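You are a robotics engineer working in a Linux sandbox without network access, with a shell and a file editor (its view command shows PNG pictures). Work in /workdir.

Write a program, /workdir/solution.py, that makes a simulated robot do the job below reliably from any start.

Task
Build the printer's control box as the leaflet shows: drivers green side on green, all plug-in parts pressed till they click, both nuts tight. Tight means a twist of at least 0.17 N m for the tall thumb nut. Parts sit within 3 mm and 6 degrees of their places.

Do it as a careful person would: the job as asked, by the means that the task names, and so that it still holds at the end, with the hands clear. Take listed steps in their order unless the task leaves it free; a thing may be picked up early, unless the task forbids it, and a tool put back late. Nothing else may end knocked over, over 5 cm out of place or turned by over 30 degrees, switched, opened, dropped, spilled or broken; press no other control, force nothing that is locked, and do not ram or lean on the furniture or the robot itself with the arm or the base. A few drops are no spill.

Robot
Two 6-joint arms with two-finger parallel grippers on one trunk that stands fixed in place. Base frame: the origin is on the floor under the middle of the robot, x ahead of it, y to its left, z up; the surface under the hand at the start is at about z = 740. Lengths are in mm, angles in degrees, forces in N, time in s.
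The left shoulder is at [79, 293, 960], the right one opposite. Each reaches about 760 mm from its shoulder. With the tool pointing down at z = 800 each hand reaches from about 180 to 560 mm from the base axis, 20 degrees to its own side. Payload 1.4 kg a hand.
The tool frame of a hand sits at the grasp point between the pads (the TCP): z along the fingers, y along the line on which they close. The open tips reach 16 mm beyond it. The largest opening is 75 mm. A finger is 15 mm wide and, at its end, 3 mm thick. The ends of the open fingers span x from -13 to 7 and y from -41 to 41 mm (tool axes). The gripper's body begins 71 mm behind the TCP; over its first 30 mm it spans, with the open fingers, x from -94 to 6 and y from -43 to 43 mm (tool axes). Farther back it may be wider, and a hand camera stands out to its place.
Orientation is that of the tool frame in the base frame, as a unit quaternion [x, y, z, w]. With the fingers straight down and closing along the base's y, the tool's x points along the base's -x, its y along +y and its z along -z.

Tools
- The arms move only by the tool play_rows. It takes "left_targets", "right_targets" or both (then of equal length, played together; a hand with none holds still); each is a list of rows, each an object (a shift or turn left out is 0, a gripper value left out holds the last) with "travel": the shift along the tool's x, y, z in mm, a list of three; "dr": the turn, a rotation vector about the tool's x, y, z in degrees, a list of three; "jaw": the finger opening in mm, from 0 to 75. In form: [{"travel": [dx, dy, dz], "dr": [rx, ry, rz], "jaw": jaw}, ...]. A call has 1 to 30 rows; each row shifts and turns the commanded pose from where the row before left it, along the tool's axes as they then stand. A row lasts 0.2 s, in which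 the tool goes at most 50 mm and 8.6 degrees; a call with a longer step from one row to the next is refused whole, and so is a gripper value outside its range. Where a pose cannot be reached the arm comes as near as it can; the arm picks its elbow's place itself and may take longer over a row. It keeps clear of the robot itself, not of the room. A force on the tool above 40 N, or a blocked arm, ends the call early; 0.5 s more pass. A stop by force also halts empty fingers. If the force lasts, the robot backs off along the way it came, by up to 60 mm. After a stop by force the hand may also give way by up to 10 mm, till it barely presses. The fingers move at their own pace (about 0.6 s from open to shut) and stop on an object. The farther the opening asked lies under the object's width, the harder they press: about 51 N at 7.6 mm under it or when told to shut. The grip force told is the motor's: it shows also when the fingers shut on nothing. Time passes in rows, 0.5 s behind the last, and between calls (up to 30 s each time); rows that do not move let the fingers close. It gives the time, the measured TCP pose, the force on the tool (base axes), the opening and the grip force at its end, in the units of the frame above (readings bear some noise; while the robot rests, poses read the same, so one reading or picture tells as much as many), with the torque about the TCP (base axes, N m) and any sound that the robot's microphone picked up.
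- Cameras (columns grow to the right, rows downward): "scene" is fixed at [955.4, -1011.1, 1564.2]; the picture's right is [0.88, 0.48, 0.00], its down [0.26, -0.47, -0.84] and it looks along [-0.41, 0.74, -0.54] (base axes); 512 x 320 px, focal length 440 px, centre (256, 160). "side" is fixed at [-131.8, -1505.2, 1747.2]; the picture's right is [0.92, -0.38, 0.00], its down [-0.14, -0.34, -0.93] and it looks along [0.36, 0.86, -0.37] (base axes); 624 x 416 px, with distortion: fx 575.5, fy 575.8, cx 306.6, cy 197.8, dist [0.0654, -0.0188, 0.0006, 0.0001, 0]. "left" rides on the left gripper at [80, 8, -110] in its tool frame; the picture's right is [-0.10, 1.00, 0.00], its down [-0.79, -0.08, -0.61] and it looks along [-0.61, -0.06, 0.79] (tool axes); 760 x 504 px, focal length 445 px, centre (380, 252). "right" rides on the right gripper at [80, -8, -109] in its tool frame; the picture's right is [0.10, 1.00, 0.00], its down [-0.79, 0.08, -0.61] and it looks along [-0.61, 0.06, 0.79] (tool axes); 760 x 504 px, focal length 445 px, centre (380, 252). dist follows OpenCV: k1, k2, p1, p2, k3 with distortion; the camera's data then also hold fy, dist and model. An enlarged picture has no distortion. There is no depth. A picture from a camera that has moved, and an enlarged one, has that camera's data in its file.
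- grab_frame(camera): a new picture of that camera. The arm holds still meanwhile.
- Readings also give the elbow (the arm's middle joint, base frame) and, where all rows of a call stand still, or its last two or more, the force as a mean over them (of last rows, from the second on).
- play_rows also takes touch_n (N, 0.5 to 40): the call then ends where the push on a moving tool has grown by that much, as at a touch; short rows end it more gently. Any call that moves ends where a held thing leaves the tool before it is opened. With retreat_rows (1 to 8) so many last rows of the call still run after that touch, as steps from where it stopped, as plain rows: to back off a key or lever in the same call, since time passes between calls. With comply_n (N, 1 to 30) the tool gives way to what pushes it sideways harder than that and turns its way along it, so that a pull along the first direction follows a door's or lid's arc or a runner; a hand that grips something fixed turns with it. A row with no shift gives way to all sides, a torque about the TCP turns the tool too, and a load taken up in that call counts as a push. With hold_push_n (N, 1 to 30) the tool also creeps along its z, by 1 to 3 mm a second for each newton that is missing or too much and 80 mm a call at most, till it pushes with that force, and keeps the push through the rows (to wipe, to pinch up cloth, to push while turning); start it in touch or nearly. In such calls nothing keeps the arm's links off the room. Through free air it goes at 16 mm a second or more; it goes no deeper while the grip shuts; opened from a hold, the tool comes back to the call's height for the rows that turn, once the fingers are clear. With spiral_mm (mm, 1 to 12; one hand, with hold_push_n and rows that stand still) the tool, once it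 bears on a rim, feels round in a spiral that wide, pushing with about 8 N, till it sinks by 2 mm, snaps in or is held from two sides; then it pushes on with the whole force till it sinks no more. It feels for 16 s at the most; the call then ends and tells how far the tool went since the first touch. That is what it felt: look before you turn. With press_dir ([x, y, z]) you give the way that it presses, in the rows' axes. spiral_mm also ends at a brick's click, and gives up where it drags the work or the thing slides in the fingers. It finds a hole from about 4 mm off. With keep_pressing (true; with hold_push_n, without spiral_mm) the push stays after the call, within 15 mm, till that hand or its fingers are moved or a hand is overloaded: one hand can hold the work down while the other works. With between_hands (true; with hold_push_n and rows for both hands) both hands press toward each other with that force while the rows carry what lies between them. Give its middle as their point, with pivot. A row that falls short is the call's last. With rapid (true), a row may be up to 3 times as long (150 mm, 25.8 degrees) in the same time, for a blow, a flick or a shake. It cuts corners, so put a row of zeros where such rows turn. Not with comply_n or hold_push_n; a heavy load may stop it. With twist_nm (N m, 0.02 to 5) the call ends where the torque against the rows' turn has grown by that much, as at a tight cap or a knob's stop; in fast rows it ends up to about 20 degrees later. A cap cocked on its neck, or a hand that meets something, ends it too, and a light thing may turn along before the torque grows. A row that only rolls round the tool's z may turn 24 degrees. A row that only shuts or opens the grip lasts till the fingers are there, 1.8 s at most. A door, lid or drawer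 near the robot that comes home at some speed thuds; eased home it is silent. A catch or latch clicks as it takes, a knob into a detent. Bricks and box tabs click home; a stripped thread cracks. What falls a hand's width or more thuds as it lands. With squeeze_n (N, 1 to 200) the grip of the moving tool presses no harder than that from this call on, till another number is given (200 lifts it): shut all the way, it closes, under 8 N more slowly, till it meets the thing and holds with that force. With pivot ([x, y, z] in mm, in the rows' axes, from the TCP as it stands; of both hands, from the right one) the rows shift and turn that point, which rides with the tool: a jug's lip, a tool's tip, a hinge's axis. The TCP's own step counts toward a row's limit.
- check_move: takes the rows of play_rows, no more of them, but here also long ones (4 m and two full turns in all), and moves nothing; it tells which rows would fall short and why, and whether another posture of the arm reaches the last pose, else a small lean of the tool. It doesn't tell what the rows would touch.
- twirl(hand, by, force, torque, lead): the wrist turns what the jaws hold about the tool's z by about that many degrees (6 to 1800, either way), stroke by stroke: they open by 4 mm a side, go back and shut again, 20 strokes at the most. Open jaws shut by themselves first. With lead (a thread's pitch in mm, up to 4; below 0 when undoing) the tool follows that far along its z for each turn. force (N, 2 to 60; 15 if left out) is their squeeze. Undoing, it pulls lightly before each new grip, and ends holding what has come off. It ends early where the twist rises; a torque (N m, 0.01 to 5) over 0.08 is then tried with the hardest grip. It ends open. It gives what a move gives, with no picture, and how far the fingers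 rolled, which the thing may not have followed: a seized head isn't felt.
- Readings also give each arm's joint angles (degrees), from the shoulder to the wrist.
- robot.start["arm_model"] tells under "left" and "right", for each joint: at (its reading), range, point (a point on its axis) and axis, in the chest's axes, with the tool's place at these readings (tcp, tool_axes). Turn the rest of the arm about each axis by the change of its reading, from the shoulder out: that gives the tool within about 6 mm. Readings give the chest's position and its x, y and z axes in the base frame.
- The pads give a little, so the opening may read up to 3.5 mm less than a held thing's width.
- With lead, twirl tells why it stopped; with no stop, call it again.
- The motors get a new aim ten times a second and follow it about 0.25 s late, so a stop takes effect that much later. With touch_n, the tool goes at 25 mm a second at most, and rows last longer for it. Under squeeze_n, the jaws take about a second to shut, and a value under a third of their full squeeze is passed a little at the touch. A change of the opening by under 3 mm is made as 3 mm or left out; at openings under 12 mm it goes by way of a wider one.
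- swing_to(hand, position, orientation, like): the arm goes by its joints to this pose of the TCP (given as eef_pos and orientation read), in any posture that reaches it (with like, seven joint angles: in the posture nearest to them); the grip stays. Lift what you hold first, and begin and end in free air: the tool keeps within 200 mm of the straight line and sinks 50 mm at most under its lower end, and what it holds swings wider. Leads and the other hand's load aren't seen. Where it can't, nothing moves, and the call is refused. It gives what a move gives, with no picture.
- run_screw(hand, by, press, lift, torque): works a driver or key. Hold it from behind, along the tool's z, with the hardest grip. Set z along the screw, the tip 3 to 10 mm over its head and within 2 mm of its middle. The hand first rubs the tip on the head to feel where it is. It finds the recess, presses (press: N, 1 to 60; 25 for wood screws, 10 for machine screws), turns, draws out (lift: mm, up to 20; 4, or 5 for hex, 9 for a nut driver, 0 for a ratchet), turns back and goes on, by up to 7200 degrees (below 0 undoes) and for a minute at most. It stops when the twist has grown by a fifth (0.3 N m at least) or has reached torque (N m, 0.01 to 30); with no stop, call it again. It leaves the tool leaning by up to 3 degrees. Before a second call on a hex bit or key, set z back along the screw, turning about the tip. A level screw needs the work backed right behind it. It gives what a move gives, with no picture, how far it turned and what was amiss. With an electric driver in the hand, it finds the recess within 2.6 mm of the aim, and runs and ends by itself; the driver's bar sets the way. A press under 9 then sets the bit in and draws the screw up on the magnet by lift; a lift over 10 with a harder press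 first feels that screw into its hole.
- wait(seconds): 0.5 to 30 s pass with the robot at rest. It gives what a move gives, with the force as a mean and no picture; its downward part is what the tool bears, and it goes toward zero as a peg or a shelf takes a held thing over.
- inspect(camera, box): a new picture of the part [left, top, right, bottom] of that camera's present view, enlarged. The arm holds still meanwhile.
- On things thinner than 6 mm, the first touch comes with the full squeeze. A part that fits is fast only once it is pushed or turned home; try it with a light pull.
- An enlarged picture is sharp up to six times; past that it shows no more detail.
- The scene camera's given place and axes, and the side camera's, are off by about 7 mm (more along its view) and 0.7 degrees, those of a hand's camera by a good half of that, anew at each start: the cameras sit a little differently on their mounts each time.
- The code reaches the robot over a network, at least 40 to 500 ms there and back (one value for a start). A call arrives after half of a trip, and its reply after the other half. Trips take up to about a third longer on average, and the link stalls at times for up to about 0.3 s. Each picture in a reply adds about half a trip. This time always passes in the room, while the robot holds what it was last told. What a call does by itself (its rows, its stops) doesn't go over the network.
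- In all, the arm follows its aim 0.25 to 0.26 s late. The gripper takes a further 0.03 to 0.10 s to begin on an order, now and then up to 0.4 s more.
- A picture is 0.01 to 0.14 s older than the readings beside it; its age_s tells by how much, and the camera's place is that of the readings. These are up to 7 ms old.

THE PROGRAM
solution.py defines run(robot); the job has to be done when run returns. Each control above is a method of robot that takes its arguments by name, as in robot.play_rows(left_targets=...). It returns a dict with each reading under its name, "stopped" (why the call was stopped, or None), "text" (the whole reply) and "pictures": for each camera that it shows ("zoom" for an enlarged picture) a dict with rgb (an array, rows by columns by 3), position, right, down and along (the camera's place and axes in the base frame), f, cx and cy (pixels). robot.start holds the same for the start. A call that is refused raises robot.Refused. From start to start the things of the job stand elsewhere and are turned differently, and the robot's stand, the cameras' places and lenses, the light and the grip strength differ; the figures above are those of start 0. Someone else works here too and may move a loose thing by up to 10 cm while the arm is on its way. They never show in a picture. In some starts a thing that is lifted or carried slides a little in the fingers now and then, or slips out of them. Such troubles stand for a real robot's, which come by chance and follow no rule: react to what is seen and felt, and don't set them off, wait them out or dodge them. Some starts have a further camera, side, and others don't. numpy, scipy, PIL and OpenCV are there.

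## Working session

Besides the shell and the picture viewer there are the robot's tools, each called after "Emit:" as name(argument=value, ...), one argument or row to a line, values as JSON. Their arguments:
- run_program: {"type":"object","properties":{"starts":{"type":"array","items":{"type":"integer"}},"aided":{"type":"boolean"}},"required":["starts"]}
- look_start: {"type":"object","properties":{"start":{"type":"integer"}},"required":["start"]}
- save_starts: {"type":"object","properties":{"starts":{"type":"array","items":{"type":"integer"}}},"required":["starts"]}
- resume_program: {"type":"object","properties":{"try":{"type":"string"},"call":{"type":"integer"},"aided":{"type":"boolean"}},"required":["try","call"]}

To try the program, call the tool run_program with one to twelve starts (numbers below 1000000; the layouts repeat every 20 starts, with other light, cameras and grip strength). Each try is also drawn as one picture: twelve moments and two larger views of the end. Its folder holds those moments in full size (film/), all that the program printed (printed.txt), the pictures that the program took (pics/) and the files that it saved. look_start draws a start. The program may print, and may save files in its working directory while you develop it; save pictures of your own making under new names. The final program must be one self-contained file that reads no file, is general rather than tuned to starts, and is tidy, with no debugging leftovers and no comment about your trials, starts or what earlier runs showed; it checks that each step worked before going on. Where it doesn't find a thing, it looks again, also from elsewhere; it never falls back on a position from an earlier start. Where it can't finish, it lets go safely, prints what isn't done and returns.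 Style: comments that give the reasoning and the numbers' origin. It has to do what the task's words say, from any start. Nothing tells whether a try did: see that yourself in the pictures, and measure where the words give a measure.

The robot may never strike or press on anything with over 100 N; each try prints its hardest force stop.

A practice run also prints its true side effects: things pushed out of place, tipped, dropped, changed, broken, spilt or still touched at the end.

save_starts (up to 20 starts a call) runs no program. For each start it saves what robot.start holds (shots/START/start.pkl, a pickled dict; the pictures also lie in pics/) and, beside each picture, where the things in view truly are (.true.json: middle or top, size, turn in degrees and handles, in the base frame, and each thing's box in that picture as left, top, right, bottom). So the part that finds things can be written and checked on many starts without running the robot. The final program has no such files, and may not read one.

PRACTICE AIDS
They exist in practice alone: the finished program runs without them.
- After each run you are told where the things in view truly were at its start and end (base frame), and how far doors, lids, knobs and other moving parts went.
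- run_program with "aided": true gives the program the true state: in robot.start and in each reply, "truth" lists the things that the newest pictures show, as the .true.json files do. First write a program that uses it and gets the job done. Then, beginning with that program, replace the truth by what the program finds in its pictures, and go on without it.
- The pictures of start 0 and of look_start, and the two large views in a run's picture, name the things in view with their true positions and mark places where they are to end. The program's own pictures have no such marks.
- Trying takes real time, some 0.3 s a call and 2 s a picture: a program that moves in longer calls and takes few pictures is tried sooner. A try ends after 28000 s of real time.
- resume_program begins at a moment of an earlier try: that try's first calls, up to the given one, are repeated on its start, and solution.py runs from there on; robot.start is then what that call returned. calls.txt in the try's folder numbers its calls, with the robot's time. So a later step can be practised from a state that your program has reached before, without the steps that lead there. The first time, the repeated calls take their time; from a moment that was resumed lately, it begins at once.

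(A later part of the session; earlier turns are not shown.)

```bash
cd /workdir && cat src/40_vision.py
```

```text
# ---------------------------------------------------------------------------
# Pictures and the fitting of shapes to them
# ---------------------------------------------------------------------------

# Hue, its tolerance and the least saturation of the parts' colours, as the hand cameras show them.
HUES = {BLUE: (218, 20, 0.50), PURPLE: (272, 26, 0.24), GREEN: (138, 30, 0.30), TEAL: (178, 18, 0.45),
        ORANGE: (22, 11, 0.55), RED: (1, 11, 0.55), GOLD: (44, 13, 0.38)}


def ramp(value, low, high):
    return np.clip((value - low) / (high - low), 0, 1)


def colour_scores(rgb):
    """How well (0 to 1) each pixel fits each of the colours; the last axis counts the colours."""
    flat = np.float32(rgb).reshape(-1, 1, 3)
    hue, _, value = cv2.cvtColor(flat / 255, cv2.COLOR_RGB2HSV).reshape(-1, 3).T
    value = value * 255
    # The constant keeps the grain of dark pixels from passing for colour.
    strength = (value - flat.reshape(-1, 3).min(1)) / (value + 8)
    scores = np.ones((len(hue), 10), np.float32)
    for colour, (middle, width, least) in HUES.items():
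        off = np.abs((hue - middle + 180) % 360 - 180)
        scores[:, colour] = ramp(off, 1.3 * width, 0.7 * width) * ramp(strength, 0.65 * least, 1.1 * least)
    scores[:, GREY] = ramp(strength, 0.42, 0.22)
    scores[:, BLACK] = np.maximum(scores[:, GREY], ramp(value, 40, 20)) * ramp(value, 150, 70)
    return scores.reshape(*np.shape(rgb)[:-1], 10)


class View:
    """A picture with its lens; all points are in the camera's frame (right, down, along)."""

    def __init__(self, picture, white=(1, 1, 1)):
        self.f, self.centre = picture['f'], np.array([picture['cx'], picture['cy']])
        self.levels = [cv2.GaussianBlur(np.float32(picture['rgb']) / np.float32(white), (0, 0), 0.7)]
        for _ in range(4):
            self.levels.append(cv2.pyrDown(self.levels[-1]))
        self.size = np.array(picture['rgb'].shape[1::-1])

    def pixel(self, points):
        points = np.asarray(points)
        return points[..., :2] / np.maximum(points[..., 2:], 1) * self.f + self.centre

    def ray(self, pixels):
        flat = (np.asarray(pixels, float) - self.centre) / self.f
        return np.concatenate([flat, np.ones_like(flat[..., :1])], -1)

    def holds(self, pixels, margin=3):
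        return ((pixels > margin) & (pixels < self.size - margin)).all(-1)

    def colours(self, pixels, spacing=1.0):
        """Colours on a grid of pixels, smoothed to suit the grid's spacing."""
        level = int(np.clip(np.log2(max(spacing, 1)) + 0.3, 0, 4))
        grid = np.float32((pixels - 0.5) / 2 ** level)
        return cv2.remap(self.levels[level], grid, None, cv2.INTER_LINEAR, borderMode=cv2.BORDER_REPLICATE)


def hidden(points, blockers):
    """Which points (camera frame) lie behind one of the blockers, a list of (shape, pose)."""
    behind = np.zeros(len(points), bool)
    for shape, T in blockers:
        back = inv(T)
        behind |= shape.cast(back[:3, 3], points @ back[:3, :3].T)[0] < 1
    return behind


class Outline:
    """The edges of a shape that one view should show, and the search for them in it."""

    REACH = 10

    def __init__(self, shape, T, view, blockers, most=900):
        ids, one, other, brighter = shape.edges(inv(T)[:3, 3], max(1 / view.f, 1 / 1200))
        points = carry(T, shape.points[ids])
        keep = np.flatnonzero(view.holds(view.pixel(points)) & (points[:, 2] > 20))
        keep = keep[::len(keep) // most + 1]
        keep = keep[~hidden(points[keep], blockers)]
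        self.view, self.one, self.other, self.brighter = view, one[keep], other[keep], brighter[keep]
        ids = ids[keep]
        self.points, self.tangents, self.weights = shape.points[ids], shape.tangents[ids], shape.weights[ids]

    def search(self, T, spread):
        """Each point's offset to its best edge (pixels), that edge's worth, and d(offset)/d(point)."""
        view, k = self.view, self.REACH
        points = carry(T, self.points)
        across = np.cross(points, self.tangents @ T[:3, :3].T)
        across /= norm(across[:, :2], axis=1, keepdims=True) + 1e-9
        spacing = max(1.0, spread / 3.5)
        steps = np.arange(-k - 2, k + 3) * spacing
        rgb = view.colours(view.pixel(points)[:, None] + across[:, None, :2] * steps[:, None], spacing)
        # Square roots even out the contrast of lit and shaded places.
        root = np.sqrt(rgb + 4)
        change = root[:, 3:-1] - root[:, 1:-3]
        contrast = norm(change, axis=2)
        scores, rows = colour_scores(rgb), np.arange(len(points))
        worth = contrast / (contrast + 0.8) * np.where(change.sum(2) * self.brighter[:, None] < 0, 0.15, 1)
        for own, across_it, part in ((self.one, self.other, slice(0, -4)), (self.other, self.one, slice(4, None))):
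            fits = scores[rows, part, own]
            # The background may be anything but the bright colour that borders on it.
            stands_out = (own == UNKNOWN) & (across_it < BLACK)
            fits[stands_out] = 1 - scores[rows, part, across_it][stands_out]
            worth *= 0.15 + 0.85 * fits
        crest = np.zeros(contrast.shape, bool)
        crest[:, 1:-1] = (contrast[:, 1:-1] >= contrast[:, :-2]) & (contrast[:, 1:-1] > contrast[:, 2:])
        worth *= crest
        best = (worth * np.exp(-0.5 * (steps[2:-2] / spread) ** 2)).argmax(1).clip(1, 2 * k - 1)
        a, b, c = (contrast[rows, best + i] for i in (-1, 0, 1))
        offset = (best - k + np.clip((c - a) / (4 * b - 2 * a - 2 * c + 1e-6), -0.5, 0.5)) * spacing
        return offset, worth[rows, best] * self.weights, across * view.f / points[:, 2:]


class Fit:
    """A fitted pose; quality is the mean worth of the shape's edges there, count their number."""

    def __init__(self, T, quality, count):
        self.T, self.quality, self.count = T, quality, count


def fit(shape, T, views, spread, blockers=(), doubt=(10, 10), rounds=3):
    """Slide a shape's edges onto the pictures' edges, starting from pose T in the camera's frame.

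    spread is how far (mm) the edges are looked for at first; it halves down to a pixel or two.
    doubt (mm, degrees; one number each, or three each in the shape's axes) ties the pose to T
    where the pictures say little.
    """
    start = T
    stiffness = 1 / np.r_[np.ones(3) * doubt[0], np.radians(np.ones(3) * doubt[1])] ** 2
    finest = 1.5 * norm(carry(T, shape.middle)) / max(view.f for view in views)
    stages = np.geomspace(max(spread, finest), finest, 2 + int(np.log2(max(spread / finest, 1))))
    seen_at = None
    for reach in stages:
        if seen_at is None or max(gap(T, seen_at)) > 2:
            outlines = [o for o in (Outline(shape, T, view, blockers) for view in views) if len(o.points)]
            seen_at = T
        if not outlines:
            return Fit(start, 0, 0)
        for _ in range(rounds):
            rows, offsets, weights, scales = [], [], [], []
            for outline in outlines:
                distance = max(np.median(carry(T, outline.points)[:, 2]), 20)
                pixels = max(reach * outline.view.f / distance, 1.5)
                offset, worth, slope = outline.search(T, pixels)
                slope = slope @ T[:3, :3]
                rows.append(np.c_[slope, np.cross(outline.points - shape.middle, slope)])
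                offsets.append(offset)
                weights.append(worth)
                scales.append(np.full(len(offset), pixels))
            J, offset, worth, scale = (np.concatenate(a) for a in (rows, offsets, weights, scales))
            away = np.r_[carry(inv(T) @ start, shape.middle) - shape.middle, np.radians(turn_of(inv(T) @ start))]
            step = np.zeros(6)
            for _ in range(3):
                # Neighbouring points err alike, so about five of them count as one.
                w = 0.2 * worth / scale ** 2 / (1 + (2 * (offset - J @ step) / scale) ** 2)
                step = np.linalg.solve((J.T * w) @ J + np.diag(stiffness), (J.T * w) @ offset + stiffness * away)
            T = T @ shift(shape.middle + step[:3]) @ spin(np.degrees(step[3:])) @ shift(-shape.middle)
    total = sum(outline.weights.sum() for outline in outlines)
    return Fit(T, (worth * np.exp(-0.5 * (offset / scale) ** 2)).sum() / total, total)


def agreement(shape, T, view, blockers=(), cells=56):
    """Share of the shape's coloured area that has its colour in the picture, less colour that spills over."""
    pixels = view.pixel(carry(T, shape.corners))
    low, high = np.maximum(pixels.min(0) - 8, 1), np.minimum(pixels.max(0) + 8, view.size - 1)
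    if (high - low).min() < 4:
        return 0.0
    grid = np.stack(np.meshgrid(*np.linspace(low, high, cells).T), -1)
    scores = colour_scores(view.colours(grid, (high - low).min() / cells / 2)).reshape(-1, 10)
    rays = view.ray(grid).reshape(-1, 3)
    depth, face = shape.cast(inv(T)[:3, 3], rays @ T[:3, :3])
    colour = shape.colours[face]
    free = ~hidden(rays * np.minimum(depth, carry(T, shape.middle)[2])[:, None], blockers)
    inside, outside = free & (face >= 0), free & (face < 0)
    main = np.bincount(colour[inside], minlength=10)[:BLACK].argmax()
    right = scores[inside, colour[inside]].sum() - 0.5 * scores[outside, main].sum()
    return max(right, 0) / max(inside.sum(), 1)


def sphere(n):
    """n directions spread evenly (a Fibonacci spiral)."""
    i = np.arange(n)
    z = 1 - (2 * i + 1) / n
    a = i * np.pi * (3 - np.sqrt(5))
    return np.c_[np.sqrt(1 - z * z) * np.cos(a), np.sqrt(1 - z * z) * np.sin(a), z]


class Templates:
    """Coarse colour maps of a shape from 240 sides (13 degrees apart), to find it in any attitude."""

    CELLS, SLIDE = 28, 7
    SIDES = [align(d, Z) for d in sphere(240)]

    def __init__(self, shape, rolls=24):
        self.shape, self.rolls, self.maps = shape, np.arange(rolls) * 360 / rolls, {}
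        self.cell = 2 * shape.radius / self.CELLS
        self.colours = sorted(set(shape.colours) - {GREY, UNKNOWN})
        # Dark says less than a bright colour does, since shadows are dark too.
        self.worth = np.float32([0.3 if colour == BLACK else 1 for colour in self.colours])

    def side(self, i):
        if i not in self.maps:
            far, R = 12 * self.shape.radius, self.SIDES[i]
            ticks = (np.arange(2 * self.CELLS) + 0.5 - self.CELLS) * self.cell / 2
            rays = np.stack(np.broadcast_arrays(ticks, ticks[:, None], far), -1).reshape(-1, 3)
            colour = self.shape.colours[self.shape.cast(self.shape.middle - far * R[2], rays @ R)[1]]
            fine = (colour == np.array(self.colours)[:, None]) * self.worth[:, None]
            self.maps[i] = np.float32(fine.reshape(-1, self.CELLS, 2, self.CELLS, 2).mean((2, 4)).ravel())
        return self.maps[i]

    def guesses(self, view, place, allowed=None, count=8):
        """The most likely poses near place (camera frame), as (score, pose), best first.

        allowed tells from a stack of rotations which of them can be.
        """
        ticks = (np.arange(self.CELLS + 2 * self.SLIDE) + 0.5 - self.CELLS / 2 - self.SLIDE) * self.cell
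        flat = np.stack(np.broadcast_arrays(ticks, ticks[:, None], 0), -1)
        found = []
        for roll in self.rolls:
            axes = align(Z, place) @ turn(Z * roll)
            turns = axes @ np.array(self.SIDES)
            sides = np.flatnonzero(allowed(turns)) if allowed else np.arange(len(turns))
            if not len(sides):
                continue
            pixels = view.pixel(place + flat @ axes.T)
            scores = colour_scores(view.colours(pixels, self.cell * view.f / norm(place)))[..., self.colours]
            scores = (scores - 0.4) * view.holds(pixels, 0)[..., None]
            windows = np.lib.stride_tricks.sliding_window_view(scores, (self.CELLS,) * 2, (0, 1))
            match = windows.reshape((2 * self.SLIDE + 1) ** 2, -1) @ np.array([self.side(i) for i in sides]).T
            for k in np.argsort(-match.max(0))[:12]:
                row, column = divmod(match[:, k].argmax(), 2 * self.SLIDE + 1)
                middle = place + axes @ [column - self.SLIDE, row - self.SLIDE, 0] * self.cell
                found.append((match[:, k].max(), pose(turns[sides[k]], middle) @ shift(-self.shape.middle)))
        best = []
        for score, T in sorted(found, key=lambda item: -item[0]):
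            if len(best) < count and all(gap(T, other)[1] > 24 for _, other in best):
                best.append((score, T))
        return best
```

```bash
cd /workdir && cat dev.py models_dev.py lg.py
```

```text
import pickle, glob, time, sys, os
for _f in sorted(glob.glob('/workdir/src/[1-5]*.py')): exec(compile(open(_f).read(),_f,'exec'))
from lg import load, sheet
np.set_printoptions(precision=2,suppress=True,linewidth=170)
def camT(p): 
    u,s,vt=np.linalg.svd(np.c_[p['right'],p['down'],p['along']]);return pose(u@vt,p['position'])
def draw(p,items,im=None,col=(255,0,255),k=1):
    im=p['rgb'].copy() if im is None else im
    if k!=1 and im.shape[0]==p['rgb'].shape[0]: im=cv2.resize(im,None,fx=k,fy=k,interpolation=cv2.INTER_CUBIC)
    v=View(p)
    for shape,T in items:
        o=Outline(shape,T,v,(),most=5000)
        for u in v.pixel(carry(T,o.points)): cv2.circle(im,(int((u[0]*k-.5)*16),int((u[1]*k-.5)*16)),14,col,-1,cv2.LINE_AA,4)
    return im
def pnp(p,obj,pix):
    K=np.array([[p['f'],0,p['cx']],[0,p['f'],p['cy']],[0,0,1]])
    ok,r,t=cv2.solvePnP(np.float64(obj),np.float64(pix),K,None,flags=cv2.SOLVEPNP_SQPNP)
    r,t=cv2.solvePnPRefineLM(np.float64(obj),np.float64(pix),K,None,r,t)
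    return pose(cv2.Rodrigues(r)[0],t.ravel())
def rectify(p,T,z,xr,yr,s):
    xs=np.arange(xr[0],xr[1],1/s)+.5/s;ys=np.arange(yr[1],yr[0],-1/s)-.5/s
    G=np.stack([*np.meshgrid(xs,ys),np.full((len(ys),len(xs)),z)],-1)
    v=View(p);uv=v.pixel(carry(T,G))
    return cv2.remap(p['rgb'],np.float32(uv-.5),None,cv2.INTER_CUBIC)
def grid(im,xr,yr,s,step=10):
    im=im.copy()
    for x in range(int(np.ceil(xr[0]/step)*step),int(xr[1])+1,step):
        u=int((x-xr[0])*s);cv2.line(im,(u,0),(u,8),(255,255,0));cv2.putText(im,str(x),(u+2,18),0,.35,(255,255,0))
        for y in range(int(np.ceil(yr[0]/step)*step),int(yr[1])+1,step): cv2.circle(im,(u,int((yr[1]-y)*s)),1,(255,255,0),-1)
    for y in range(int(np.ceil(yr[0]/step)*step),int(yr[1])+1,step): cv2.putText(im,str(y),(2,int((yr[1]-y)*s)+4),0,.35,(255,255,0))
    return im
def save(im,f='v/a.png'): cv2.imwrite(f,im[...,::-1])
from dev import *
def driver(hw=2.75,hl=20.3,hh=2.46,row=6.35,pw=15.45,pl=20.3,pt=1.62,pin=0.73,pinl=6.05,pitch=2.54,sw=12.95,sl=13.87,s0=4.1,s1=6.1,s2=16.9,fin=1.0,bump=0.56):
    S=[box(PURPLE,pw,pl,(hh,hh+pt)),box(BLUE,sw,sl,(s0,s1))]
    S+=[box(BLUE,around(k*(sw-fin)/4,fin),sl,(s1,s2)) for k in range(-2,3)]
    for s,c in((-1,GREEN),(1,BLACK)):
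        S+=[box(c,around(s*row,hw),hl,(0,hh)),box(c,around(s*row,hw),hl,(hh+pt,hh+pt+bump))]
        S+=[box(GOLD,around(s*row,pin),around((k-3.5)*pitch,pin),(-pinl,0)) for k in range(8)]
    return S
def terminal(w=21.8,t=11.1,h=14.05,pw=20.35,p0=-3.55,p1=3.55,pl=7.55,sq=3.44,sv=5.2,sz=5.53,pitch=5.08,sd=3.4,sy=0,bv=.65,ch=1.0,cw=.53):
    S=[box(ORANGE,w,t,(0,h),bv),(ORANGE,np.vstack([box(0,pw,(p0,p1),(ch-pl,0))[1],box(0,pw-2*cw,(p0+cw,p1-cw),(-pl,0))[1][::2]]))]
    for k in range(4):
        S+=[box(BLACK,around((k-1.5)*pitch,sq),(-t/2-.1,-t/2+.1),around(sz,sv)),rod(GREY,(k-1.5)*pitch,sy,(sd,h-.1),(sd,h+.1),sides=12)]
    return S
def fuse(w=19,t=5,h=12.4,bw=5.3,bt=.7,bl=6.55,bx=4.68,bv=.4):
    return [box(RED,w,t,(0,h),bv)]+[box(GREY,around(s*bx,bw),bt,(-bl,0)) for s in(-1,1)]
def nut(d=13.9,l=31,D=22.6,h=42,b=6.9):
    return [rod(GOLD,0,0,(d,0),(d,l),sides=24),rod(GREY,0,0,(D,l),(D,h),sides=24),rod(BLACK,0,0,(b,h-.1),(b,h+.1))]
def card(w=128,l=80,t=1.6,px=28,row=6.35,sy=22.1,sw=4.17,sl=22.1,sh=8.37,mw=2.5,ml=20.6,hw=20.1,hl=19.5,hy=-12.2,hh=15.8,fin=1.1,
         tx=-38.1,ty=-21.95,tw=24.3,tl=11.2,th=8.43,tmw=22.2,tml=9.2,fx=38.05,fy=-18.3,fw=21.4,fl=6.6,fh=8.35,fmw=16.8,fml=2,cd=6.1,ch=5.1,hx=59,hyy=35,hd=4.5):
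    S=[box(GREEN,w,l,(-t,0))]
    for k in range(4):
        x=(k-1.5)*px
        for s,c in((-1,GREEN),(1,BLACK)):
            S+=[box(c,around(x+s*row,sw),around(sy,sl),(0,sh)),box(c,around(x+s*row,mw),around(sy,ml),(sh-.1,sh+.06))]
        S+=[rod(GREY,x,sy,(cd,ch-.3),(cd,ch))]
    S+=[box(BLACK,around(k*(hw-fin)/6,fin),around(hy,hl),(0,hh)) for k in range(-3,4)]
    S+=[box(ORANGE,around(tx,tw),around(ty,tl),(0,th)),box(ORANGE,around(tx,tmw),around(ty,tml),(th-.1,th+.06))]
    S+=[box(BLACK,around(fx,fw),around(fy,fl),(0,fh)),box(BLACK,around(fx,fmw),around(fy,fml),(fh-.1,fh+.06))]
    S+=[rod(GREY,a*hx,b*hyy,(hd,-.1),(hd,.06),sides=12) for a in(-1,1) for b in(-1,1)]
    return S
def case(w=144,l0=47.5,l1=47.5,h=13.5,wall=3,fl=4,ex=97.7,ew=23,eh=13.3,sx=86,sd=6,st=29,tip=4,bw=60.6,by=-55,b0=0,bh=9.8,hx=59,hy=35,pd=7.2,ph=10.6,nd=3.0,nt=18,bv=.4,cone=1.5,nd2=1.2,z0=2):
    S=[box(BLACK,w,(-l0,l1),(z0,fl)),box(GOLD,bw,(by,-l0+1),(b0,bh),bv)]
    S+=[box(BLACK,w,(-l0,wall-l0),(z0,h)),box(BLACK,w,(l1-wall,l1),(z0,h))]
    for s in(-1,1):
        S+=[box(BLACK,(s*w/2,s*(w/2-wall)),(-l0,l1),(z0,h)),box(BLACK,(s*(w/2-1),s*ex),ew,(z0,eh)),rod(GREY,s*sx,0,(sd,eh),(sd,st-1),(tip,st))]
        for b in(-1,1): S+=[rod(BLACK,s*hx,b*hy,(pd,fl),(pd,ph)),rod(GOLD,s*hx,b*hy,(nd,ph),(nd,nt-cone),(nd2,nt),sides=12)]
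    return S
def hood(w=144,l=96,h=33.4,fw=39.3,fh=45,sx=86,ed=22.2,e0=0,e1=6,hd=10,hub=11.7,v0=30,vp=7,vw=2,vl=66):
    S=[box(TEAL,w,l,(0,h)),box(BLACK,fw,fw,(h,fh)),rod(GREY,0,0,(hub,fh-.1),(hub,fh+.1))]
    for s in(-1,1):
        S+=[rod(TEAL,s*sx,0,(ed,e0),(ed,e1),sides=24),rod(TEAL,s*sx,0,(hd,e1-.1),(hd,e1+.06))]
        S+=[box(BLACK,around(s*(v0+k*vp),vw),vl,(h-.1,h+.06)) for k in range(5)]
    return S
import inspect as _i
from scipy.optimize import least_squares
def defaults(fn): return {k:float(v.default) for k,v in _i.signature(fn).parameters.items()}
def refine(fn,P,groups,fixed,step,spread=1.0,iters=3,prior=1.0):
    """groups: list of [pictures sharing a camera pose, T]"""
    names=[k for k in P if k not in fixed];P=dict(P)
    for it in range(iters):
        sol=fn(**P);sh=Shape(sol,step,fn.__name__ in('case',));C=sh.corners;own=np.concatenate([[i]*len(c) for i,(_,c) in enumerate(sol)])
        dC=[(np.vstack([c for _,c in fn(**{**P,k:P[k]+.01})])-C)/.01 for k in names]
        dP=np.zeros((len(sh.points),3,len(names)))
        for i,(x,t) in enumerate(zip(sh.points,sh.tangents)):
            ids=np.flatnonzero(own==sh.owner[sh.faces[i,0]]);d=C[ids]-x;s=d@t;on=norm(d-s[:,None]*t,axis=1)<1e-4
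            a,b=ids[on][s[on].argmin()],ids[on][s[on].argmax()];f=-s[on].min()/(s[on].max()-s[on].min())
            dP[i]=np.array([(1-f)*D[a]+f*D[b] for D in dC]).T
        key={tuple(p):i for i,p in enumerate(sh.points)}
        n=len(names);H=np.zeros((n+6*len(groups),)*2);g=np.zeros(len(H));H[:n,:n]+=np.eye(n)/prior**2;q=[];data=[]
        for gi,G in enumerate(groups):
            vs=[View(p) for p in G[0]];F=fit(sh,G[1],vs,spread);G[1]=T=F.T;q.append(F.quality)
            for v in vs:
                o=Outline(sh,T,v,(),2000)
                if not len(o.points):continue
                px=max(2,spread*.6*v.f/norm(T[:3,3]));off,w,sl=o.search(T,px);sl=sl@T[:3,:3];ids=[key[tuple(p)] for p in o.points]
                J=np.zeros((len(off),len(H)));J[:,:n]=np.einsum('nj,njk->nk',sl,dP[ids]);J[:,n+6*gi:n+6*gi+6]=np.c_[sl,np.cross(o.points,sl)]
                data.append((J,off,w,px))
            H[n+6*gi:n+6*gi+6,n+6*gi:n+6*gi+6]+=np.eye(6)*1e-3
        x=np.zeros(len(H))
        for k in range(8):
            HH=H.copy();g=np.zeros(len(H))
            for J,off,w,px in data:
                s=max(1,px/2**(k/2));ww=.2*w/(1+((off-J@x)/s)**2);HH+=(J.T*ww)@J;g+=(J.T*ww)@off
            x=np.linalg.solve(HH,g)
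        for k,d in zip(names,x): P[k]+=d
        for gi,G in enumerate(groups):
            s=x[n+6*gi:n+6*gi+6];G[1]=G[1]@shift(s[:3])@spin(np.degrees(s[3:]))
    sd=np.sqrt(np.diag(inv(HH)))
    print('quality',np.round(q,2));print(', '.join(f'{k}={P[k]:.2f}'+('?' if s>.15 else '') for k,s in zip(names,sd)))
    return P
def find(sh,tp,ps,place,allowed=None,spread=2,count=8):
    vs=[View(p) for p in ps];G=tp.guesses(vs[0],place,allowed,count)
    Fs=[fit(sh,T,vs,spread,doubt=(15,15)) for s,T in G]
    for F in Fs: F.agree=agreement(sh,F.T,vs[0])
    return sorted(Fs,key=lambda F:-(F.quality+2*F.agree))
def fingers(opening=75,xa=7,a0=-3.5,t0=2.4,r=1.2,z1=-10,a1=-28,t1=6.3,z2=-35,a2=-53,t2=17,z3=-58,a3=-94,t3=26,xb=7,g=0,g1=0.01,g2=1,g3=2):
    S=[]
    for s in(-1,1):
        def st(z,lo,hi,g,t): return [[x,s*(opening/2+y),z] for x in(lo,hi) for y in(g,t)]
        f=lambda z: xa+(xb-xa)*(16-z)/87
        A=st(16,a0+.3*r,xa-r,g,t0-.3)+st(16-r,a0-r,xa,g,t0+.2);B=st(z1,a1,f(z1),g1,t1);C=st(z2,a2,f(z2),g2,t2);D=st(z3,a3,f(z3),g3,t3);E=st(-71,a3,xb,g3,t3)
        S+=[(BLACK,np.array(A+B,float)),(BLACK,np.array(B+C,float)),(BLACK,np.array(C+D+E,float))]
    return S
def refine2(fn,P,groups,fixed,spread=1.0,iters=3,prior=2.0,step=1.0):
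    """groups: [[(picture, kwargs)...], T, T_prior, doubt]; silhouettes only"""
    names=[k for k in P if k not in fixed];P=dict(P)
    for it in range(iters):
        n=len(names);H=np.zeros((n+6*len(groups),)*2);H[:n,:n]+=np.eye(n)/prior**2;g0=np.zeros(len(H));data=[];q=[]
        for gi,(items,T,Tp,doubt) in enumerate(groups):
            k6=1/np.r_[np.ones(3)*doubt[0],np.radians(np.ones(3)*doubt[1])]**2*25;sl6=slice(n+6*gi,n+6*gi+6)
            H[sl6,sl6]+=np.diag(k6);d=inv(T)@Tp;g0[sl6]=k6*np.r_[d[:3,3],np.radians(turn_of(d))]
            for p,kw in items:
                sol=fn(**P,**kw);sh=Shape(sol,step);C=sh.corners;own=np.concatenate([[i]*len(c) for i,(_,c) in enumerate(sol)])
                dC=np.array([(np.vstack([c for _,c in fn(**{**P,k:P[k]+.01},**kw)])-C)/.01 for k in names])
                v=View(p);o=Outline(sh,T,v,(),3000);px=max(2,spread*v.f/norm(T[:3,3]));off,w,sl=o.search(T,px);sl=sl@T[:3,:3]
                w=w*((o.one==UNKNOWN)|(o.other==UNKNOWN))*(o.points[:,2]>-45)*(o.weights>0)
                key={tuple(x):i for i,x in enumerate(sh.points)};dP=np.zeros((len(off),3,n))
                for j,(x,t) in enumerate(zip(o.points,o.tangents)):
                    ids=np.flatnonzero(own==sh.owner[sh.faces[key[tuple(x)],0]]);d=C[ids]-x;s=d@t;on=norm(d-s[:,None]*t,axis=1)<1e-4
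                    a,b=ids[on][s[on].argmin()],ids[on][s[on].argmax()];f=-s[on].min()/(s[on].max()-s[on].min())
                    dP[j]=((1-f)*dC[:,a]+f*dC[:,b]).T
                J=np.zeros((len(off),len(H)));J[:,:n]=np.einsum('nj,njk->nk',sl,dP);J[:,sl6]=np.c_[sl,np.cross(o.points,sl)]
                data.append((J,off,w,px));q.append(np.median(np.abs(off[w>.2])) if (w>.2).any() else -1)
        x=np.zeros(len(H))
        for k in range(8):
            HH=H.copy();g=g0.copy()
            for J,off,w,px in data:
                s=max(1,px/2**(k/2));ww=.2*w/(1+((off-J@x)/s)**2);HH+=(J.T*ww)@J;g+=(J.T*ww)@off
            x=np.linalg.solve(HH,g)
        for k,d in zip(names,x): P[k]+=d
        for gi,G in enumerate(groups):
            s=x[n+6*gi:n+6*gi+6];G[1]=G[1]@shift(s[:3])@spin(np.degrees(s[3:]))
    print('median px',np.round(q,1));print(', '.join(f'{k}={P[k]:.2f}' for k in names))
    return P
def toolT(p,h): return pose(Rotation.from_quat(p['read'][h+'_orientation']).as_matrix(),p['read'][h+'_eef_pos'])
import pickle, numpy as np, cv2, glob, sys
def load(run):
    if not run.startswith('runs'): run=glob.glob('runs/'+run+'*')[0]
    return pickle.load(open(run+'/log.pkl','rb'))
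def sheet(ims,out='v/a.png',cols=3,w=630,labels=None):
    h=int(w*504/760);rows=(len(ims)+cols-1)//cols
    W=np.zeros((h*rows,w*cols,3),np.uint8)
    for i,im in enumerate(ims):
        s=min(w/im.shape[1],h/im.shape[0])
        im=cv2.resize(im,(int(im.shape[1]*s),int(im.shape[0]*s)),interpolation=cv2.INTER_AREA if s<1 else cv2.INTER_CUBIC)
        if labels is not None: cv2.putText(im,str(labels[i]),(4,14),0,0.5,(255,255,0),1,cv2.LINE_AA)
        W[(i//cols)*h:(i//cols)*h+im.shape[0],(i%cols)*w:(i%cols)*w+im.shape[1]]=im
    cv2.imwrite(out,W[...,::-1])
if __name__=='__main__':
    L=load(sys.argv[1]);cols=int(sys.argv[2]);w=int(sys.argv[3])
    idx=[]
    for a in sys.argv[4:]:
        if a.isdigit(): idx.append(int(a))
        else: idx+=[i for i,p in enumerate(L) if p['tag'].startswith(a.rstrip('+')) and (p['f']>500 or a.endswith('+'))]
    sheet([L[i]['rgb'] for i in idx],cols=cols,w=w,labels=[f"{i} {L[i]['tag']}" for i in idx])
```

```bash
cd /workdir && cat ex/base.py ex/t4.py ex/t5.py; cat /tmp/k3.py
```

```text
import numpy as np, pickle, time
import cv2
from scipy.spatial.transform import Rotation as Rot
np.set_printoptions(precision=2,suppress=True,linewidth=160)
def rot(axis,deg):
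    a=np.array({'x':[1,0,0],'y':[0,1,0],'z':[0,0,1]}[axis] if isinstance(axis,str) else axis,float)
    return cv2.Rodrigues(a/np.linalg.norm(a)*np.radians(deg))[0]
def rvec(R): return Rot.from_matrix(R).as_rotvec(degrees=True)
def rmat(v): return cv2.Rodrigues(np.radians(np.array(v,float)))[0]
def pose(R=np.eye(3),p=(0,0,0)):
    T=np.eye(4);T[:3,:3]=R;T[:3,3]=p;return T
inv=np.linalg.inv
DOWN=np.diag([-1.,1,-1])
SIDE={'left':1,'right':-1}
LO=np.array([-148,-88,2,-88,2,-118.]);HI=np.array([173,118,175,88,178,118.])
def fk(h,q):
    s=SIDE[h]
    R=rot('z',-s*q[0]);p=np.array([60,300*s,960.])+R@[20,0,0]
    R=R@rot('y',q[1]);p=p+R@[0,0,264]
    R=R@rot('y',q[2]-90);p=p+R@[245,0,60]
    R=R@rot('y',q[3]);p=p+R@[74,0,0]
    R=R@rot('z',s*(q[4]-90))@rot('x',-s*q[5])@rot('y',90)
    return pose(R,p+R@[44,0,166.3])
def ik(h,T):
    s=SIDE[h];R=T[:3,:3]
    W=T[:3,3]-R@[44,0,166.3]-[60,300*s,960]
    az=np.degrees(np.arctan2(W[1],W[0]));R0=rot('z',az)
    z=R0.T@R[:,2]
    yaw=np.degrees(np.arcsin(np.clip(z[1],-1,1)));pit=np.degrees(np.arctan2(-z[2],z[0]))
    if pit<-90: pit+=360
    r=np.hypot(W[0],W[1])-20-74*np.cos(np.radians(pit));hh=W[2]+74*np.sin(np.radians(pit))
    d=np.hypot(r,hh);L2=np.hypot(245,60)
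    if d>264+L2 or d<30: return None
    a=np.degrees(np.arccos((264**2+d*d-L2**2)/(2*264*d)));b=np.degrees(np.arccos((264**2+L2**2-d*d)/(2*264*L2)))
    q1=90-np.degrees(np.arctan2(hh,r))-a;q2=180-b+np.degrees(np.arctan2(60,245))
    q3=pit-q1-(q2-90)
    M=(R0@rot('y',pit)@rot('z',yaw)).T@R@rot('y',-90)
    return np.array([-s*az,q1,q2,q3,90+s*yaw,-s*np.degrees(np.arctan2(M[2,1],M[1,1]))])
def margin(h,T):
    q=ik(h,T)
    return -99 if q is None else min((q-LO).min(),(HI-q).min())
def down(p,yaw=0,pitch=0): return pose(rot('z',yaw)@rot('y',-pitch)@DOWN,p)
class Bot:
    def __init__(s,robot):
        s.robot=robot;s.r=dict(robot.start);s.log=[]
    def T(s,h): return pose(Rot.from_quat(s.r[h+'_orientation']).as_matrix(),s.r[h+'_eef_pos'])
    def q(s,h): return np.delete(s.r[h+'_joint angles'],2)
    def call(s,name,**k):
        r=getattr(s.robot,name)(**k);s.r.update(r);s.last=r;return r
    def rows(s,T0,T,jaw=None,v=40,w=8,still=0):
        rv=rvec(T0[:3,:3].T@T[:3,:3]);d=T[:3,3]-T0[:3,3]
        n=int(max(1,np.ceil(np.linalg.norm(d)/v),np.ceil(np.linalg.norm(rv)/w)))
        rows=[{'travel':list((T0[:3,:3]@rmat(rv*i/n)).T@d/n),'dr':list(rv/n)} for i in range(n)]+[{} for _ in range(still)]
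        if jaw is not None: rows[0]['jaw']=jaw
        return rows
    def go(s,h,T,jaw=None,v=40,w=8,still=0,quiet=False,**k):
        rows=s.rows(s.T(h),T,jaw,v,w,still)
        for i in range(0,len(rows),30):
            r=s.call('play_rows',**{h+'_targets':rows[i:i+30]},**k)
        E=s.T(h)
        if not quiet: print(h,'err',E[:3,3]-T[:3,3],rvec(E[:3,:3]@T[:3,:3].T),r['stopped'],r['time_s'],'F',r[h+'_contact_force'],'w',r[h+'_grip_width'],'m %.0f'%margin(h,T),s.extra(r))
        return r
    def extra(s,r):
        return [l for l in r['text'].split('\n') if not l.startswith(('time_s','left_','right_','chest','left joints','right joints'))] or ''
    def jaw(s,h,w,n=4,**k):
        r=s.call('play_rows',**{h+'_targets':[{'jaw':w}]+[{}]*(n-1)},**k)
        print(h,'jaw',w,r[h+'_grip_width'],r[h+'_grasp_force'],r[h+'_contact_force'],r['stopped'],s.extra(r))
    def shot(s,cam,box=None,tag=''):
        r=s.robot.grab_frame(camera=cam) if box is None else s.robot.inspect(camera=cam,box=[float(b) for b in box])
        p=dict(r['pictures'][cam if box is None else 'zoom']);p.update(cam=cam,tag=tag,truth=r.get('truth'),read={k:v for k,v in s.r.items() if k not in('pictures','text','truth','arm_model')})
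        s.log.append(p);return p
    def project(s,p,X):
        d=np.array(X)-p['position'];return np.array([d@p['right'],d@p['down']])/(d@p['along'])*p['f']+[p['cx'],p['cy']]
    def zoom(s,cam,uv,k,tag=''):
        w,h=760/k,504/k
        x=np.clip(uv[0]-w/2,0,760-w);y=np.clip(uv[1]-h/2,0,504-h)
        return s.shot(cam,[x,y,x+w,y+h],tag)
    def save(s): pickle.dump(s.log,open('log.pkl','wb'))
    def truth(s,name): return [t for t in s.r['truth'] if t['name']==name]
def cam_in_tool(B,h):
    p=B.robot.start['pictures'][h];s=B.robot.start
    T=pose(Rot.from_quat(s[h+'_orientation']).as_matrix(),s[h+'_eef_pos'])
    return inv(T)@pose(np.c_[p['right'],p['down'],p['along']],p['position'])
def look_pose(B,h,X,dist,az,el,v=130):
    C=cam_in_tool(B,h)
    ray=C[:3,:3]@[0,(v-252)/445.3,1];ray/=np.linalg.norm(ray)
    a0=np.degrees(np.arctan2(-ray[0],ray[2]))
    R=down([0,0,0],az,el-a0)[:3,:3]
    return pose(R,np.array(X)-R@(C[:3,3]+dist*ray))
def blob(p,uv,rad=70):
    hsv=cv2.cvtColor(cv2.GaussianBlur(p['rgb'],(5,5),0),cv2.COLOR_RGB2HSV)
    m=((hsv[...,1]>110)&(hsv[...,2]>50)).astype(np.uint8);m=cv2.morphologyEx(m,cv2.MORPH_CLOSE,np.ones((7,7)))
    n,l,st,c=cv2.connectedComponentsWithStats(m)
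    b=[(np.linalg.norm(c[i]-uv),i) for i in range(1,n) if st[i,4]>150]
    if b and min(b)[0]<rad:
        i=min(b)[1];return st[i,:2]+st[i,2:4]/2
    return uv
def side(p,z,x):
    z=np.array(z,float)/np.linalg.norm(z);x=np.array(x,float);x-=z*(x@z);x/=np.linalg.norm(x)
    return pose(np.c_[x,np.cross(z,x),z],p)
def jgo(B,h,T,jaw=None,**k):
    q0=B.q(h);q1=ik(h,T);T0=B.T(h);n=int(max(np.abs(q1-q0).sum()/8,np.linalg.norm(T[:3,3]-T0[:3,3])/40)+1)
    P=[T0]+[pose(fk(h,q0+(q1-q0)*i/n)[:3,:3],T0[:3,3]+(T[:3,3]-T0[:3,3])*i/n) for i in range(1,n+1)]
    rows=[{'travel':list((inv(a)@b)[:3,3]),'dr':list(rvec((inv(a)@b)[:3,:3]))} for a,b in zip(P,P[1:])]
    if jaw is not None: rows[0]['jaw']=jaw
    for i in range(0,n,30): r=B.call('play_rows',**{h+'_targets':rows[i:i+30]},**k)
    E=B.T(h);print(h,'err',E[:3,3]-T[:3,3],rvec(E[:3,:3]@T[:3,:3].T),r['stopped'],r['time_s'],'F',r[h+'_contact_force'],'q',q1,B.extra(r))
def run(robot):
    B=Bot(robot)
    for k,(TR,TL,w) in enumerate(plans(B)):
        jgo(B,'left',down([300,300,980],0,0));jgo(B,'right',TR,jaw=w);jgo(B,'left',TL)
        p=B.shot('left',tag='f%d'%k);uv=B.project(p,(TR@[-15,0,-25,1])[:3]);B.zoom('left',uv,2.5,'f%d'%k)
    # proximity
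    jgo(B,'left',down([300,300,980],0,0),jaw=30)
    X=np.array([340,0,980.])
    for name,TR,TL in (('perp',side(X+[0,-8,0],[.0,1,-1],[0,-1,-1]),side(X+[0,8,0],[0,-1,-1],[-1,0,0])),('opp',side(X+[0,-8,0],[0,1,0],[0,0,-1]),side(X+[0,8,0],[0,-1,0],[-1,0,0]))):
        print(name,margin('right',TR),margin('left',TL))
        jgo(B,'right',TR,jaw=20)
        back=TL@pose(p=[0,0,-70]);jgo(B,'left',back,jaw=40)
        B.shot('left',tag=name);B.shot('right',tag=name)
        r=robot.check_move(left_targets=[{'travel':[0,0,10]}]*9);print(r['text'])
        for i in range(4):
            r=B.call('play_rows',left_targets=[{'travel':[0,0,5]}]*(8 if i==0 else 2),touch_n=6);print(B.T('left')[:3,3],r['stopped'],r['left_contact_force'],B.extra(r))
        B.shot('left',tag=name);B.shot('right',tag=name)
        s=robot.start['pictures']['scene'];uv=B.project(s,X);B.shot('scene',[uv[0]-96,uv[1]-70,uv[0]+96,uv[1]+50],name)
        B.call('play_rows',left_targets=[{'travel':[0,0,-30]}]*4)
    B.save()

def plans(B):
    rng=np.random.default_rng(0);out=[]
    for axis,w in (([0,1,0],0),([0,-1,0],0),([1,0,0],30),([-1,0,0],30)):
        best=(-99,)
        for i in range(6000):
            X=rng.uniform([280,-60,820],[420,100,920]);TL=look_pose(B,'left',X,270,rng.uniform(-120,0),rng.uniform(20,55),100)
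            C=TL@cam_in_tool(B,'left');d=X-C[:3,3];d/=np.linalg.norm(d)
            z=rng.normal(size=3);z-=d*(z@d)
            x=d*axis[0] if axis[0] else np.cross(d*axis[1],z)
            TR=side(X,z,x)@pose(p=[15,0,25])
            if TR[2,2]>0 or TR[1,2]<0: continue
            m=min(margin('left',TL),margin('right',TR),(TR@[80,0,-110,1])[2]-800,(TR@[-94,0,-71,1])[2]-800)
            if m>best[0]: best=(m,TR,TL)
        print(axis,best[0])
        if best[0]>3: out.append((best[1],best[2],w))
    return out
def side(p,z,x):
    z=np.array(z,float)/np.linalg.norm(z);x=np.array(x,float);x-=z*(x@z);x/=np.linalg.norm(x)
    return pose(np.c_[x,np.cross(z,x),z],p)
def jgo(B,h,T,jaw=None,**k):
    q0=B.q(h);q1=ik(h,T);T0=B.T(h);n=int(max(np.abs(q1-q0).sum()/8,np.linalg.norm(T[:3,3]-T0[:3,3])/40)+1)
    P=[T0]+[pose(fk(h,q0+(q1-q0)*i/n)[:3,:3],T0[:3,3]+(T[:3,3]-T0[:3,3])*i/n) for i in range(1,n+1)]
    rows=[{'travel':list((inv(a)@b)[:3,3]),'dr':list(rvec((inv(a)@b)[:3,:3]))} for a,b in zip(P,P[1:])]
    if jaw is not None: rows[0]['jaw']=jaw
    for i in range(0,n,30): r=B.call('play_rows',**{h+'_targets':rows[i:i+30]},**k)
    E=B.T(h);print(h,'err',E[:3,3]-T[:3,3],rvec(E[:3,:3]@T[:3,:3].T),r['stopped'],r['time_s'],'F',r[h+'_contact_force'],'q',q1,B.extra(r))

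def views(B,h,X,n,rng):
    out=[]
    while len(out)<n:
        T=look_pose(B,h,X,rng.uniform(230,400),rng.uniform(-130,130),rng.uniform(5,60),100)
        T=pose(p=X)@pose(rot(T[:3,3]-X,rng.uniform(-35,35)))@pose(p=-X)@T
        if margin(h,T)>4 and T[2,3]>850 and T[0,3]<540 and (T@[80,0,-110,1])[2]>870 and (T@[-94,0,-71,1])[2]>870: out.append(T)
    out.sort(key=lambda T:ik(h,T)[5])
    return out
def run(robot):
    B=Bot(robot);rng=np.random.default_rng(1)
    X=np.array(B.truth('controller card')[0]['centre'],float)
    for h,o in(('left','right'),('right','left')):
        jgo(B,o,down([230,430*SIDE[o],980]))
        for T in views(B,h,X,18,rng):
            jgo(B,h,T);p=B.shot(h,tag='full')
            hsv=cv2.cvtColor(p['rgb'],cv2.COLOR_RGB2HSV);m=((abs(hsv[...,0]-68.)<14)&(hsv[...,1]>80)&(hsv[...,2]>30)).astype(np.uint8)
            m=cv2.morphologyEx(m,cv2.MORPH_CLOSE,np.ones((7,7)));n,l,st,c=cv2.connectedComponentsWithStats(m)
            if n>1:
                i=1+st[1:,4].argmax();B.zoom(h,st[i,:2]+st[i,2:4]/2,min(760/st[i,2],504/st[i,3])*.85,'zoom')
    B.save()
import sys;sys.path.insert(0,'/workdir')
from models_dev import *
import importlib.util
sp=importlib.util.spec_from_file_location('b','/workdir/ex/base.py');b=importlib.util.module_from_spec(sp);sp.loader.exec_module(b)
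for st in (2,15,19,17):
    out,m=pickle.load(open(f'v/k{st}.pkl','rb'));out=[o for o in out if o[2]>.48]
    t=[t for p,_,_ in out for t in p['truth'] if t['name']=='controller card'][0]
    Q=[np.delete(p['read'][p['cam']+'_joint angles'],2) for p,_,_ in out]
    print(st,'fk vs eef',np.abs([ (inv(b.fk(p['cam'],q))@toolT(p,p['cam']))[:3,3] for (p,_,_),q in zip(out,Q)]).max(0))
    for mode in ('base','tool','both','sag'):
        def res(x):
            W=pose(turn(x[:3])@turn([0,0,t['yaw']]),t['centre']+x[3:6])@shift([0,0,-7.2]);r=[]
            for (p,T,_),q in zip(out,Q):
                h=p['cam'];k=6+15*(h=='right');y=x[k:k+15];qq=q+y[:6]
                if mode=='sag':
                    F=b.fk(h,q);wz=F[:3,3]-F[:3,:3]@[44,0,100]-[60,300*b.SIDE[h],0];rr=np.hypot(*wz[:2])/400
                    e=.264*np.sin(np.radians(q[1]))/.4;qq=qq+np.r_[0,y[12]*(rr+.3*e),y[13]*(rr-e),y[14]*np.cos(np.radians(q[1]+q[2]+q[3]-90)),0,0]
                A=b.fk(h,qq)
                if mode in('base','both','sag'):A=shift(y[6:9])@A
                if mode in('tool','both'):A=A@shift(y[9:12])
                d=inv(A)@W@inv(T)@m[h];r+=list(d[:3,3])+list(turn_of(d)*3)
            return np.r_[r,x[3:6]*30,x[2]*5,(angle(W[:3,2],Z)-t['tilt'])*5,x[6:]*.05]
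        r=least_squares(res,np.r_[1,1,np.zeros(34)],loss='soft_l1');E=r.fun[:6*len(out)].reshape(-1,6)/[1,1,1,3,3,3]
        print('  ',mode,np.sqrt((E**2).mean(0)),'L',r.x[6:21].round(1),'R',r.x[21:].round(1))
```

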